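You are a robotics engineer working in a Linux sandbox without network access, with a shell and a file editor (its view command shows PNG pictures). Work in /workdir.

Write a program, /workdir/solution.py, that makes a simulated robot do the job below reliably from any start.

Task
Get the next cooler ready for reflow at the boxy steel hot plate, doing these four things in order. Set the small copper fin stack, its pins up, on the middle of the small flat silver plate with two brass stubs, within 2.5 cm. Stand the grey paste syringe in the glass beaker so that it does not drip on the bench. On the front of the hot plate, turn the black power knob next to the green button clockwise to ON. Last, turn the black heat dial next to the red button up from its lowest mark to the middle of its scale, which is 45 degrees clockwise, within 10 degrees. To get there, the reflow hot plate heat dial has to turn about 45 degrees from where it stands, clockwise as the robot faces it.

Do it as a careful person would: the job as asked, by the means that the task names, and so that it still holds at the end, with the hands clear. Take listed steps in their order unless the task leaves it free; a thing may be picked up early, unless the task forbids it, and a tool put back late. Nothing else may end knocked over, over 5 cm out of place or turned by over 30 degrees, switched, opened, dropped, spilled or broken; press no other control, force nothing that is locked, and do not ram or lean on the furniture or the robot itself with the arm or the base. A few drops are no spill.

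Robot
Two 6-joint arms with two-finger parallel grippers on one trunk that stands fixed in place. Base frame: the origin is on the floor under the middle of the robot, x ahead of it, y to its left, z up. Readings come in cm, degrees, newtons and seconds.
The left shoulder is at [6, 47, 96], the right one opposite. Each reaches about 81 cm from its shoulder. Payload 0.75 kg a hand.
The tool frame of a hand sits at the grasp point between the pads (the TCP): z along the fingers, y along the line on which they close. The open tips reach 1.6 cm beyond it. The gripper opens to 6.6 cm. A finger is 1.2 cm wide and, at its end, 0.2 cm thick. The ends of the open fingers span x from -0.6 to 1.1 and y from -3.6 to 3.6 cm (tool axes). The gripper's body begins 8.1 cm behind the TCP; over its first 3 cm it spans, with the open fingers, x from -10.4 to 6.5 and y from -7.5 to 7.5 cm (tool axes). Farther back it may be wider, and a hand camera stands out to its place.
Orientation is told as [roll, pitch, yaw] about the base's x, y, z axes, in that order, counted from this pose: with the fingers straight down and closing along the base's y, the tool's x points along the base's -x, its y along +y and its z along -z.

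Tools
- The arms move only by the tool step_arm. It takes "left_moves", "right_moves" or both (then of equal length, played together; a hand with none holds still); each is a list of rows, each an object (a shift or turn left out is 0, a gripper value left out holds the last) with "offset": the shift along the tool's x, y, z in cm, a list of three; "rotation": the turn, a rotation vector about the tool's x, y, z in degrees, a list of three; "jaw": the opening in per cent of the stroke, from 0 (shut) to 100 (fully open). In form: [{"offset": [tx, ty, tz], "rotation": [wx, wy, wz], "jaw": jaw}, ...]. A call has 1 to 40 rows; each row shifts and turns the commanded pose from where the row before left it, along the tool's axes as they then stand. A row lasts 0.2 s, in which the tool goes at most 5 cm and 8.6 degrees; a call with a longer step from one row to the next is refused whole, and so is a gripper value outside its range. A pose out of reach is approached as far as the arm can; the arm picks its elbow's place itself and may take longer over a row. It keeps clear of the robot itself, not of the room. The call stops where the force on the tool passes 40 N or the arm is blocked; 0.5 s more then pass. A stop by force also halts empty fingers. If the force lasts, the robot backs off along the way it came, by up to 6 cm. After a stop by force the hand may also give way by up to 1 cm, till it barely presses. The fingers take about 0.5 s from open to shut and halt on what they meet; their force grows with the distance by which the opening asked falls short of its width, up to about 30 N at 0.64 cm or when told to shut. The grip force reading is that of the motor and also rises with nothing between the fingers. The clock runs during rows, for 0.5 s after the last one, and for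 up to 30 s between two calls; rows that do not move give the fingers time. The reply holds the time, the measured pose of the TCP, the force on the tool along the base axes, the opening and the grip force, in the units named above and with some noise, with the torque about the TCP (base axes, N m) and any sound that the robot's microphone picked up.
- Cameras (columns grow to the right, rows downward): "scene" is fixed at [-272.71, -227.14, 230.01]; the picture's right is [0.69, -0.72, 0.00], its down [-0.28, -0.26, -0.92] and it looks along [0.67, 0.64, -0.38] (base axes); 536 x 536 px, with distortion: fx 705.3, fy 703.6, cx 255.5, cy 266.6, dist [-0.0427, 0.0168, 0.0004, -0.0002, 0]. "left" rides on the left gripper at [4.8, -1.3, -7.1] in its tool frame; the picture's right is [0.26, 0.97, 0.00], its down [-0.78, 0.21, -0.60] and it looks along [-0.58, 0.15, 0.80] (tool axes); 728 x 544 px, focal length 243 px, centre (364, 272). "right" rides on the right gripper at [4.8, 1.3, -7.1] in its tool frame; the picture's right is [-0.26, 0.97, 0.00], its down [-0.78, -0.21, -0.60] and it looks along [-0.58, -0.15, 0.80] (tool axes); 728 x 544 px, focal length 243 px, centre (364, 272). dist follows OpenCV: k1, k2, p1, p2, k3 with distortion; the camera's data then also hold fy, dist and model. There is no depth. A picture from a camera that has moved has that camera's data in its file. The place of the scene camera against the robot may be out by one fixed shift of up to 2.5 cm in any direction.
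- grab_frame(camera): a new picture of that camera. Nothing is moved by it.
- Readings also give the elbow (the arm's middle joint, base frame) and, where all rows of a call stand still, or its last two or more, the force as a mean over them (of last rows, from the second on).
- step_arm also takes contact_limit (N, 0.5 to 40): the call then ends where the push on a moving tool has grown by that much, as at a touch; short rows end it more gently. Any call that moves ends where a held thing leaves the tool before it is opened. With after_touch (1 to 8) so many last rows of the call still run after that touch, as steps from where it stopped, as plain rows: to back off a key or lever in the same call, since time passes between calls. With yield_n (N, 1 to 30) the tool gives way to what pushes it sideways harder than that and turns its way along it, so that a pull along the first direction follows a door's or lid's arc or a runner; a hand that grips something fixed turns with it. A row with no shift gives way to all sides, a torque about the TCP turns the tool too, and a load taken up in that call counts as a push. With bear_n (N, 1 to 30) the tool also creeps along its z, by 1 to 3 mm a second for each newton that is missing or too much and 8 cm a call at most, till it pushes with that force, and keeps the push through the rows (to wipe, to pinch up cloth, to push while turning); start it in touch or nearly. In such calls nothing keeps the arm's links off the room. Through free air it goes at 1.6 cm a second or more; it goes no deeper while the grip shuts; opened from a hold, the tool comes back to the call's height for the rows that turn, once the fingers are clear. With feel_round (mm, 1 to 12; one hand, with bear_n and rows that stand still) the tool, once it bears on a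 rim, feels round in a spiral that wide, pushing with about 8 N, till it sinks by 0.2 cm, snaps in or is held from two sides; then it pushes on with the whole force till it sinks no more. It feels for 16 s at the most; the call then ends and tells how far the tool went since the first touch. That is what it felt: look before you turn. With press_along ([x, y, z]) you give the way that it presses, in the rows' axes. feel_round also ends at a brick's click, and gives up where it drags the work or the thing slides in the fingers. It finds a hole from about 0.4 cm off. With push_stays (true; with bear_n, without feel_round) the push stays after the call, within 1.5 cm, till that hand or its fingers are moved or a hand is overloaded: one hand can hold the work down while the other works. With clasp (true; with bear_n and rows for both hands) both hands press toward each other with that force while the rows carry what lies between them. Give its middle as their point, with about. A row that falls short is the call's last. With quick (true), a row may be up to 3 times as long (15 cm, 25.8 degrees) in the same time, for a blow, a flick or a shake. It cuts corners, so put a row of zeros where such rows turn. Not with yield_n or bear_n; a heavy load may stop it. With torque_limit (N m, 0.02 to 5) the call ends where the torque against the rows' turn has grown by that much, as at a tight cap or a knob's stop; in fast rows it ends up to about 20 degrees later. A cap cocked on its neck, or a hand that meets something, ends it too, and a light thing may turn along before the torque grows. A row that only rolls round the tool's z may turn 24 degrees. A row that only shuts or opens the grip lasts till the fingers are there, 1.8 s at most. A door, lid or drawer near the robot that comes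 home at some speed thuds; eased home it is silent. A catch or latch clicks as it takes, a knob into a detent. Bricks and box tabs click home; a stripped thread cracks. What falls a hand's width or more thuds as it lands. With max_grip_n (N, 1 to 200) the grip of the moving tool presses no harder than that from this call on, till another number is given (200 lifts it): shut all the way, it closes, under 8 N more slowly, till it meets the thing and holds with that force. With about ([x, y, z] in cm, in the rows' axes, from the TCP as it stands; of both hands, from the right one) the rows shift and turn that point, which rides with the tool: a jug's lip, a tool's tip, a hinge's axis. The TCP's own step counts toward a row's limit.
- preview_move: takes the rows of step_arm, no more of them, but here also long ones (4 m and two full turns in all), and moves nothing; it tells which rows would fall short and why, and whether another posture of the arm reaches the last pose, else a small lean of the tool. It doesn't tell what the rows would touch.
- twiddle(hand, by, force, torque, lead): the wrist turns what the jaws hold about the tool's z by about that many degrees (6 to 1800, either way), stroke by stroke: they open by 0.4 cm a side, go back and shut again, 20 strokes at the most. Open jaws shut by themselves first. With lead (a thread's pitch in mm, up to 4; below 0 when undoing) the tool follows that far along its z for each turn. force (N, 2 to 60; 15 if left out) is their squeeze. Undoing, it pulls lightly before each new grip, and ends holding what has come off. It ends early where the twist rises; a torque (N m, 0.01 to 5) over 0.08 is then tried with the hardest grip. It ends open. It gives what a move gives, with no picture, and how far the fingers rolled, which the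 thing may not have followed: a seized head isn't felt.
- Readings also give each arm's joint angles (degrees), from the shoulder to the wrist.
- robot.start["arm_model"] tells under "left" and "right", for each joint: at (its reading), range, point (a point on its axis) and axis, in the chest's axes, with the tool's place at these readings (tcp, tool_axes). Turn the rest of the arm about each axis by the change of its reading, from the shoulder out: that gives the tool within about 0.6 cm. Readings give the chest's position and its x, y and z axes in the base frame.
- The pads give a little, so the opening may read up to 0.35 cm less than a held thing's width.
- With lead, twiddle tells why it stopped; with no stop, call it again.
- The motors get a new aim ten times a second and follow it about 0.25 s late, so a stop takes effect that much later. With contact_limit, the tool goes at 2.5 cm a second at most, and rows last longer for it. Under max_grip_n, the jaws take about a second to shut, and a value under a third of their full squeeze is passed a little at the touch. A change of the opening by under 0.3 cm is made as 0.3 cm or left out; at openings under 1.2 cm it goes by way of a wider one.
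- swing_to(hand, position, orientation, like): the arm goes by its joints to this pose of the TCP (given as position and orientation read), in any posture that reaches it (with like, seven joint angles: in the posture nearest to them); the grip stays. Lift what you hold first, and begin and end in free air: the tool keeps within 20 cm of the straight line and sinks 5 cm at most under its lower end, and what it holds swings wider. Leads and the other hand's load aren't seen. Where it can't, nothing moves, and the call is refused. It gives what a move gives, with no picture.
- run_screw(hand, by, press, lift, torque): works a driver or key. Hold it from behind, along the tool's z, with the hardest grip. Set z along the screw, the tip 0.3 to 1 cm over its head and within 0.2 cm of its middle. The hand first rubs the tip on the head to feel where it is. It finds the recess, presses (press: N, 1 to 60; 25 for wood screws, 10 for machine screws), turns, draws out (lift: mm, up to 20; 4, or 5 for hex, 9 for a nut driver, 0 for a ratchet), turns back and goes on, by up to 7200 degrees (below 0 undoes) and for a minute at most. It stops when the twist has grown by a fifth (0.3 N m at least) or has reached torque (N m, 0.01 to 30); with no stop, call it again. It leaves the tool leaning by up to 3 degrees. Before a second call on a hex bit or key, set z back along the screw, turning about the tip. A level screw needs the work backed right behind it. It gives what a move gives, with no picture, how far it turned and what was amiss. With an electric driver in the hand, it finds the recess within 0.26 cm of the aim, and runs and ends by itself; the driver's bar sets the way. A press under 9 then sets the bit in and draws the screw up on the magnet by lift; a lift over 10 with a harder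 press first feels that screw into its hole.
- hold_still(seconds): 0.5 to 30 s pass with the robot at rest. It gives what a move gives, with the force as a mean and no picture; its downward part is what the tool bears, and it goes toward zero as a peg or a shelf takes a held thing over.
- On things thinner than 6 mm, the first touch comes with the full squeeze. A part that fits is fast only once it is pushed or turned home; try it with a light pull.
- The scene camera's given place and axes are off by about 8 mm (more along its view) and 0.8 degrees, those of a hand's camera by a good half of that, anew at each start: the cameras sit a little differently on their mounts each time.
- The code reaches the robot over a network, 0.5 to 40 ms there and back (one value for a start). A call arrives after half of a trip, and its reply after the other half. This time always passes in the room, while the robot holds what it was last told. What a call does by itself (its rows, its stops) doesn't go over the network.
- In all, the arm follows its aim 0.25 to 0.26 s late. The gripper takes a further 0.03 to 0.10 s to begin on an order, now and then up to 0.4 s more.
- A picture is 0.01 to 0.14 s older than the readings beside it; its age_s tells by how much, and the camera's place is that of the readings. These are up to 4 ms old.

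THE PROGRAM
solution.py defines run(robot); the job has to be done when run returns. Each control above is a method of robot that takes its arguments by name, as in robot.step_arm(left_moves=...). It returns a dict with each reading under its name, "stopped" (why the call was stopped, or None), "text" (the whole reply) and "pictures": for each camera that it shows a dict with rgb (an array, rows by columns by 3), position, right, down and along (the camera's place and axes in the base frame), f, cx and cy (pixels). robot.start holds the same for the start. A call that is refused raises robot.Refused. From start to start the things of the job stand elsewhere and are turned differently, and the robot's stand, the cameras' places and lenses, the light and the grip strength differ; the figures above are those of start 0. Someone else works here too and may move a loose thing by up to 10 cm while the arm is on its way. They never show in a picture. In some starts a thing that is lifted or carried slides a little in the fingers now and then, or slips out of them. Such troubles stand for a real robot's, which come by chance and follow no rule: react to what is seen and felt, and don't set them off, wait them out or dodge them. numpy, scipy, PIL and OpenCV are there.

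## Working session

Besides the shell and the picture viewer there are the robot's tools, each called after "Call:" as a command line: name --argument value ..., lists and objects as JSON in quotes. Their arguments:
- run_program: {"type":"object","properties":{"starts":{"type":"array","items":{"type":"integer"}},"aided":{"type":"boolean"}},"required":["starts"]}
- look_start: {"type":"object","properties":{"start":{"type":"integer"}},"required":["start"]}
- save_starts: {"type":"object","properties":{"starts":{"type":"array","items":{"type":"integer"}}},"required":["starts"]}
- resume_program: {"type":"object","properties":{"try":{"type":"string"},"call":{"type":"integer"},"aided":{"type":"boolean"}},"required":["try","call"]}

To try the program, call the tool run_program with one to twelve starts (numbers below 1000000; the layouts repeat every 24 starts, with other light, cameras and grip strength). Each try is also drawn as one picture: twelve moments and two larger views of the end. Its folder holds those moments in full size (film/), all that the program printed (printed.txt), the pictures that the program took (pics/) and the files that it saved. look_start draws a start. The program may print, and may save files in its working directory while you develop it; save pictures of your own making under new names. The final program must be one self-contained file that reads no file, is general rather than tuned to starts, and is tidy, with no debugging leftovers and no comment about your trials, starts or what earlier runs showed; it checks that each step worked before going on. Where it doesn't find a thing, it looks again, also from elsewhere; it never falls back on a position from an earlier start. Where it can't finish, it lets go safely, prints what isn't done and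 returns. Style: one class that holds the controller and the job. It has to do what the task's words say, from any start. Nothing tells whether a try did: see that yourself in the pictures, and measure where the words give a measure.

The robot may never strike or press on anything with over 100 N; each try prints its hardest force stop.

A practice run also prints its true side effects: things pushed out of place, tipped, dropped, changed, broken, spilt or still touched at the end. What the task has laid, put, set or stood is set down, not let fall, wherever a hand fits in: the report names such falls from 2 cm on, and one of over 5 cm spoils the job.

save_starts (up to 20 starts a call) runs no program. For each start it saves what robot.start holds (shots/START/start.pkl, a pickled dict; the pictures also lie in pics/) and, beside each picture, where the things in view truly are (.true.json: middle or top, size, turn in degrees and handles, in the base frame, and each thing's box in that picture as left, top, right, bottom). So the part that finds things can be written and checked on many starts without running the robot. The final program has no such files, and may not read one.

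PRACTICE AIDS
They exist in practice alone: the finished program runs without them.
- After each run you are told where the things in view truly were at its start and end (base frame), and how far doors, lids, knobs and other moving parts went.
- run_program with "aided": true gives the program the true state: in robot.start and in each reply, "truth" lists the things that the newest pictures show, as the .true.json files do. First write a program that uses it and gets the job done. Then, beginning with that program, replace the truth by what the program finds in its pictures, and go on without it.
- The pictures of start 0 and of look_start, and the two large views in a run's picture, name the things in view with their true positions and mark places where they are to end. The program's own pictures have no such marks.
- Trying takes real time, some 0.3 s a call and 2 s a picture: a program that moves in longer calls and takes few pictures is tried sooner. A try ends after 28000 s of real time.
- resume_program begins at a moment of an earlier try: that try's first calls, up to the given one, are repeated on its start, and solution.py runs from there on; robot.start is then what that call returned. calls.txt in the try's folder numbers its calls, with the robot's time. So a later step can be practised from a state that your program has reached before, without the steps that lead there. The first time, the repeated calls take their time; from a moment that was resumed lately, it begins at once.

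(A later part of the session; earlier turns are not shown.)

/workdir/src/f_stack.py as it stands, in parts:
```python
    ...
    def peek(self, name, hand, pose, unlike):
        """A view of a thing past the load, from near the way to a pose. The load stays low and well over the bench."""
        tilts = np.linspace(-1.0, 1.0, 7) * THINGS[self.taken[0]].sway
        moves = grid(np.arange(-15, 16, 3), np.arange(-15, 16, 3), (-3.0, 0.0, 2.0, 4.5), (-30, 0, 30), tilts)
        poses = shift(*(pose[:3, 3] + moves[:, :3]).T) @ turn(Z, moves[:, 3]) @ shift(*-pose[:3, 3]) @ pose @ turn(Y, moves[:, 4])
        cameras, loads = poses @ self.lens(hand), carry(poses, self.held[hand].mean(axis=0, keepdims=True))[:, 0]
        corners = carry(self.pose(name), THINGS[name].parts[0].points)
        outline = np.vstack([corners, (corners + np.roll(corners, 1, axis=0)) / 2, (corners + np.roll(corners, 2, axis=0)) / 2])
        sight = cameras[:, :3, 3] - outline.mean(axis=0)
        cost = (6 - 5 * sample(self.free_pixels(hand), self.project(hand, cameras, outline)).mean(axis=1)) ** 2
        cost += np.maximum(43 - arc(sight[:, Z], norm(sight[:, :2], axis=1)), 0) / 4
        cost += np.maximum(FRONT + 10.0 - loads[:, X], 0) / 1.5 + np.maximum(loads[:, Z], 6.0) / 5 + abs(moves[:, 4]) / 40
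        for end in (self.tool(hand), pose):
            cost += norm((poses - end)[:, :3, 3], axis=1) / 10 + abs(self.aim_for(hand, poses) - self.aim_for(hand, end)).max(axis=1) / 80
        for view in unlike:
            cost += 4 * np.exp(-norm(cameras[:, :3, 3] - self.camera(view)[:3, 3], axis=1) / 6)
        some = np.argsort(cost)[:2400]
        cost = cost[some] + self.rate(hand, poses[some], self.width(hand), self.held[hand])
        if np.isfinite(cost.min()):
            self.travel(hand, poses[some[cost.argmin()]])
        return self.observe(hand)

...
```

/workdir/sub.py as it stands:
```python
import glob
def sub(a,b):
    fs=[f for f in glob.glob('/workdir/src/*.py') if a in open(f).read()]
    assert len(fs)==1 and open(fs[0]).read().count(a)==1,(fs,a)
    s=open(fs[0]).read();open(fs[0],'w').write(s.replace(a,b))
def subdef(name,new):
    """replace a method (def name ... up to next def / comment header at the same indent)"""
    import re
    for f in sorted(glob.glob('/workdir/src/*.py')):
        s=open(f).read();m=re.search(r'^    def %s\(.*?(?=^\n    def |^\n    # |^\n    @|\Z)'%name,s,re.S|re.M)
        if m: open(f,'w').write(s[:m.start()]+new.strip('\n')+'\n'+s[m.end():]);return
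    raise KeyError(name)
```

```bash
cd /workdir; cat > tmp/e7.py <<'EOF'
from sub import *
sub('(-3.0, 0.0, 2.0, 4.5), (-30, 0, 30), tilts)','(0.0, 2.0, 4.5), (-30, 0, 30), tilts)')
EOF
PYTHONPATH=. python3 tmp/e7.py; awk 'length>125 {print FILENAME":"FNR": "$0}' src/*.py | cut -c5-
```

```text
b_model.py:53:         parts=[part([disc(X, -5.0, BARREL, (0, BARREL)), disc(X, 3.0, BARREL, (0, BARREL)), disc(X, 3.8, 0.25, (0, BARREL))]),
b_model.py:87:     (x0, y0), (x1, y1) = ([np.interp(z, sections[:, 0, Z], sections[:, corner, axis]) for axis in (X, Y)] for corner in (0, 3))
b_model.py:118:     return SimpleNamespace(poses=turn(Z, flip) @ tips @ pointing(0.0, tilt) @ inv(TIPS), costs=((tilt / 40) ** 2 + along ** 2) / 2)
c_calib.py:86:         view.copper = np.clip(np.minimum(red - (green + blue) / 2, 3 * (red - green) - 1.5 * np.maximum(green - blue, 0)) / (red + 30.0), 0.0, 0.25) * 2
c_calib.py:227:             view.marks = np.tile(np.c_[np.repeat([GREEN, RED], 2, axis=0), np.tile(np.eye(2), (2, 1)), pixels.ravel()], (4, 1))
d_find.py:13:         return np.mean([np.take_along_axis(layers, rank, 0)[0] for rank in (np.maximum(counts - 1, 0) // 2, counts // 2)], axis=0)
d_find.py:29:         scores[:, (MAP[..., X] > -1.0) & (abs(MAP[..., Y]) < 16.0) | (MAP[..., X] < FRONT) | (abs(MAP[..., Y]) > 40.0)] = -1.0
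d_find.py:48:                 return np.concatenate([(self.project(view.hand, camera, carry(pose_of(trial), found[:, :3])) * found[:, 3:5]).sum(axis=1)
d_find.py:93:             middle, round_it = (self.project(view.hand, self.camera(view), carry(spots, disc(Z, 0.0, size))) for size in (0.55, 2.2))
d_find.py:102:         slides = grid(np.arange(-0.6, 2.1, 0.2), np.arange(-30, 16, 3), np.arange(-0.15, 0.16, 0.03), np.arange(-2, 2.1, 0.5))
d_find.py:128:         lines = carry(np.array([pose_of(trial) for trial in tries]), grid([-2.47], (-0.28, 0.0, 0.28), np.linspace(0.4, 1.4, 6)))
d_find.py:129:         left, middle, right = sample(view.grey, self.project(view.hand, self.camera(view), lines)).reshape(-1, 3, 6).transpose(1, 0, 2)
e_move.py:5:         boxes = [(shift(13.5), (13.5, 15.0, 6.4)), (shift(14.1), (12.0, 13.0, 7.5)), (shift(17.0, 4.0, 34.0), (9.0, 12.0, 10.0)),
e_move.py:8:         boxes += [(shift(*(pivot + [-1.35, 0, -1.7])), (1.35, 1.7, 1.7)) for name, pivot in KNOBS.items() if name not in ignore]
e_move.py:9:         boxes += [(lying(*self.places[name]), half) for name, half in BULK.items() if name in self.places and name not in ignore]
e_move.py:26:         arm = np.concatenate([carry(wrist, grid([0], [0], np.arange(-30, 1, 3))), carry(tool, grid([0], [0], [-17, -14]))], axis=-2)
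e_move.py:38:             cost[some] = np.where(gap > 0, 3 * np.maximum(1 - gap / wanted, 0) ** 2 + 3 * np.maximum(1 - room[some] / 20, 0) ** 2, np.inf)
e_move.py:54:         return -SHOULDER_GIVE * np.cross(wrist, self.reading[f"{hand}_ft_force"]) @ axis - SAG * radius(hand, self.joints(hand))
e_move.py:75:         rows = [{"offset": hop[:3].tolist(), "rotation": hop[3:].tolist()} for hop in map(unscrew, inv(poses[:-1]) @ poses[1:])]
e_move.py:87:             goal = goal + np.insert(np.linalg.lstsq(np.delete(effect, 1, axis=1), effect[:, 1] * change, rcond=None)[0], 1, -change)
e_move.py:137:             options = [self.aim_for(hand, shift(-back, 0.0, rise) @ pose) for back, rise in ((0.0, 3.0), (0.0, 8.0), (5.0, 1.5))]
e_move.py:139:             return [[]] + [[option] for option in options if (option > JOINT_LOW - 3).all() and (option < JOINT_HIGH + 3).all()]
e_move.py:152:             gap, places = (np.concatenate(values) for values in zip(*(gaps[a.tobytes(), b.tobytes()] for a, b in zip(path, path[1:]))))
e_move.py:154:             needed = np.minimum(wanted, np.minimum(gap[0] + 0.3 * np.cumsum(hops), gap[-1] + 0.3 * (hops.sum() - np.cumsum(hops))))
e_move.py:221:         azimuth, tilts, aside, back = grid(np.arange(-105, 106, 15), (0, 15, 30, 45, 60), (-0.05, 0.2), away + np.array([0, 5, 11, 20])).T
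e_move.py:252:             views.append(self.look(grid(np.arange(-28, -1, 3), y + np.arange(-12, 13, 3), [1.0]), 27.0, unlike=[*unlike, *views]))
e_move.py:272:                 views.append(self.look(grid(x + np.arange(-9, 10, 3), y + np.arange(-9, 10, 3), [THINGS[name].level]), away, unlike=views))
f_stack.py:62:         poses = shift(*(pose[:3, 3] + moves[:, :3]).T) @ turn(Z, moves[:, 3]) @ shift(*-pose[:3, 3]) @ pose @ turn(Y, moves[:, 4])
f_stack.py:65:         outline = np.vstack([corners, (corners + np.roll(corners, 1, axis=0)) / 2, (corners + np.roll(corners, 2, axis=0)) / 2])
f_stack.py:71:             cost += norm((poses - end)[:, :3, 3], axis=1) / 10 + abs(self.aim_for(hand, poses) - self.aim_for(hand, end)).max(axis=1) / 80
f_stack.py:187:         gaps = np.array([self.gap(STACK, (np.eye(4) + share * (pulls - np.eye(4))) @ here) for share in (0.0, 0.25, 0.5, 0.75, 1.0)])
f_stack.py:188:         costs = length / 6 + 8 * np.maximum(np.minimum(gaps[0] + 0.3, 1.5) - gaps[1:].min(axis=0), 0) + np.maximum(2.0 - gaps[-1], 0)
f_stack.py:193:         azimuth, tilt, roll, along = grid(np.arange(-75, 76, 15), (20, 32, 44, 56), (-60, -30, 0, 30, 60), (-2.0, 0.0, 2.0)).T
f_stack.py:200:             first = self.rate(hand, touches, 0.0, ignore=(STACK,), wanted=2.5) + (tilt / 50) ** 2 + (roll / 90) ** 2 + abs(along) / 2
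f_stack.py:203:                 totals = first[some] + costs[index] + self.rate(hand, pulls[index] @ touches[some], 0.0, ignore=(STACK,), wanted=2.5)
g_syringe.py:53:         if not self.recheck(BEAKER, hand, lambda: self.insertion(hand, hold)[0]) or (inside := self.hover(hand, hold)) is None:
```

```bash
cd /workdir; cp -r src tmp/src_pre_tidy; awk 'length>120 && length<=125 {print FILENAME":"FNR": "$0}' src/*.py | cut -c5-
```

```text
b_model.py:139:     """Holds on the pointer's half of a knob's blade in the blade's frame, and what each costs for being skewed or steep."""
b_model.py:141:     holds = shift(-1.8, 0.0, 0.8) @ pointing(skew, tilt, roll) @ inv(TIPS) @ shift(z=0.5 + 0.5 * np.cos(np.radians(tilt)))
c_calib.py:84:         tint = np.median((colour / (colour.mean(axis=2, keepdims=True) + 1.0))[::4, ::4][view.free[::4, ::4] > 0], axis=0)
c_calib.py:108:         for tinted in (green - np.maximum(red, blue) > 0.2 * (green + 25), red - np.maximum(green, blue) > 0.5 * (red + 25)):
c_calib.py:121:             misfit = norm(depths[0] * rays[0] - depths[1] * rays[1] - GREEN + RED) / 1.5 + abs(np.log(sizes / 0.85)).max()
c_calib.py:174:             offset, strength = seek_edge(getattr(view, piece.channel), view.free, spots, normals * zoom, reach, piece.inside)
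d_find.py:68:             place, share = self.fit(thing.parts, views, lambda values: lying(*values, *fixed), start[:len(doubt)], doubt)
d_find.py:94:             contrast = np.quantile(sample(view.grey, middle), 0.25, axis=1) - np.median(sample(view.grey, round_it), axis=1)
d_find.py:101:         """The tool's pose on the held syringe by the two edges of its barrel, or None if it has not slid from this hold."""
e_move.py:16:             gaps.append(np.hypot(np.maximum(aside, 0), np.maximum(above, 0)) + np.minimum(np.maximum(aside, above), 0) - 0.5)
e_move.py:212:                 chosen.append(norm((joints[:, None] - joints[chosen]) * [2, 2, 1, 1, 1, 0.5], axis=2).min(axis=1).argmax())
e_move.py:227:             cost = self.rate(hand, poses, self.width(hand), self.held[hand], wanted=4.0) + askew / 25 + (back - away) / 6
f_stack.py:69:         cost += np.maximum(FRONT + 10.0 - loads[:, X], 0) / 1.5 + np.maximum(loads[:, Z], 6.0) / 5 + abs(moves[:, 4]) / 40
f_stack.py:167:         return self.hands[which], index, spots[relays[which, :, index].argmin()] if onward[best] < finishes[best] else None
f_stack.py:176:         return goals, self.grasp_costs(STACK, hand, goals) + (1.5 * abs(np.sin(np.radians(twist))) + 2.0 * back)[:, None]
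f_stack.py:222:                 if not self.drive(hand, self.follow(hand, [waypoint]), 0.6, press=7.0) or self.miss(hand, waypoint) > 1.8:
g_syringe.py:38:         """Brings the syringe over the beaker, allowing for slides in the fingers; gives the pose to lower it to, or None."""
h_knob.py:24:             cost, hand, hold, first, last = min((cost + (leads[first] / 25) ** 2 + onward[last], hand, hold, first, last)
h_knob.py:43:                 path = list(takewhile(lambda joints: abs(joints).max() < 170.0, self.follow(hand, steps @ self.tool(hand))))
h_knob.py:68:             return knob_pushes(self.pivots[name], np.linspace(first, last, int((last - first) / 20) + 2), attitude)[:, 0]
```

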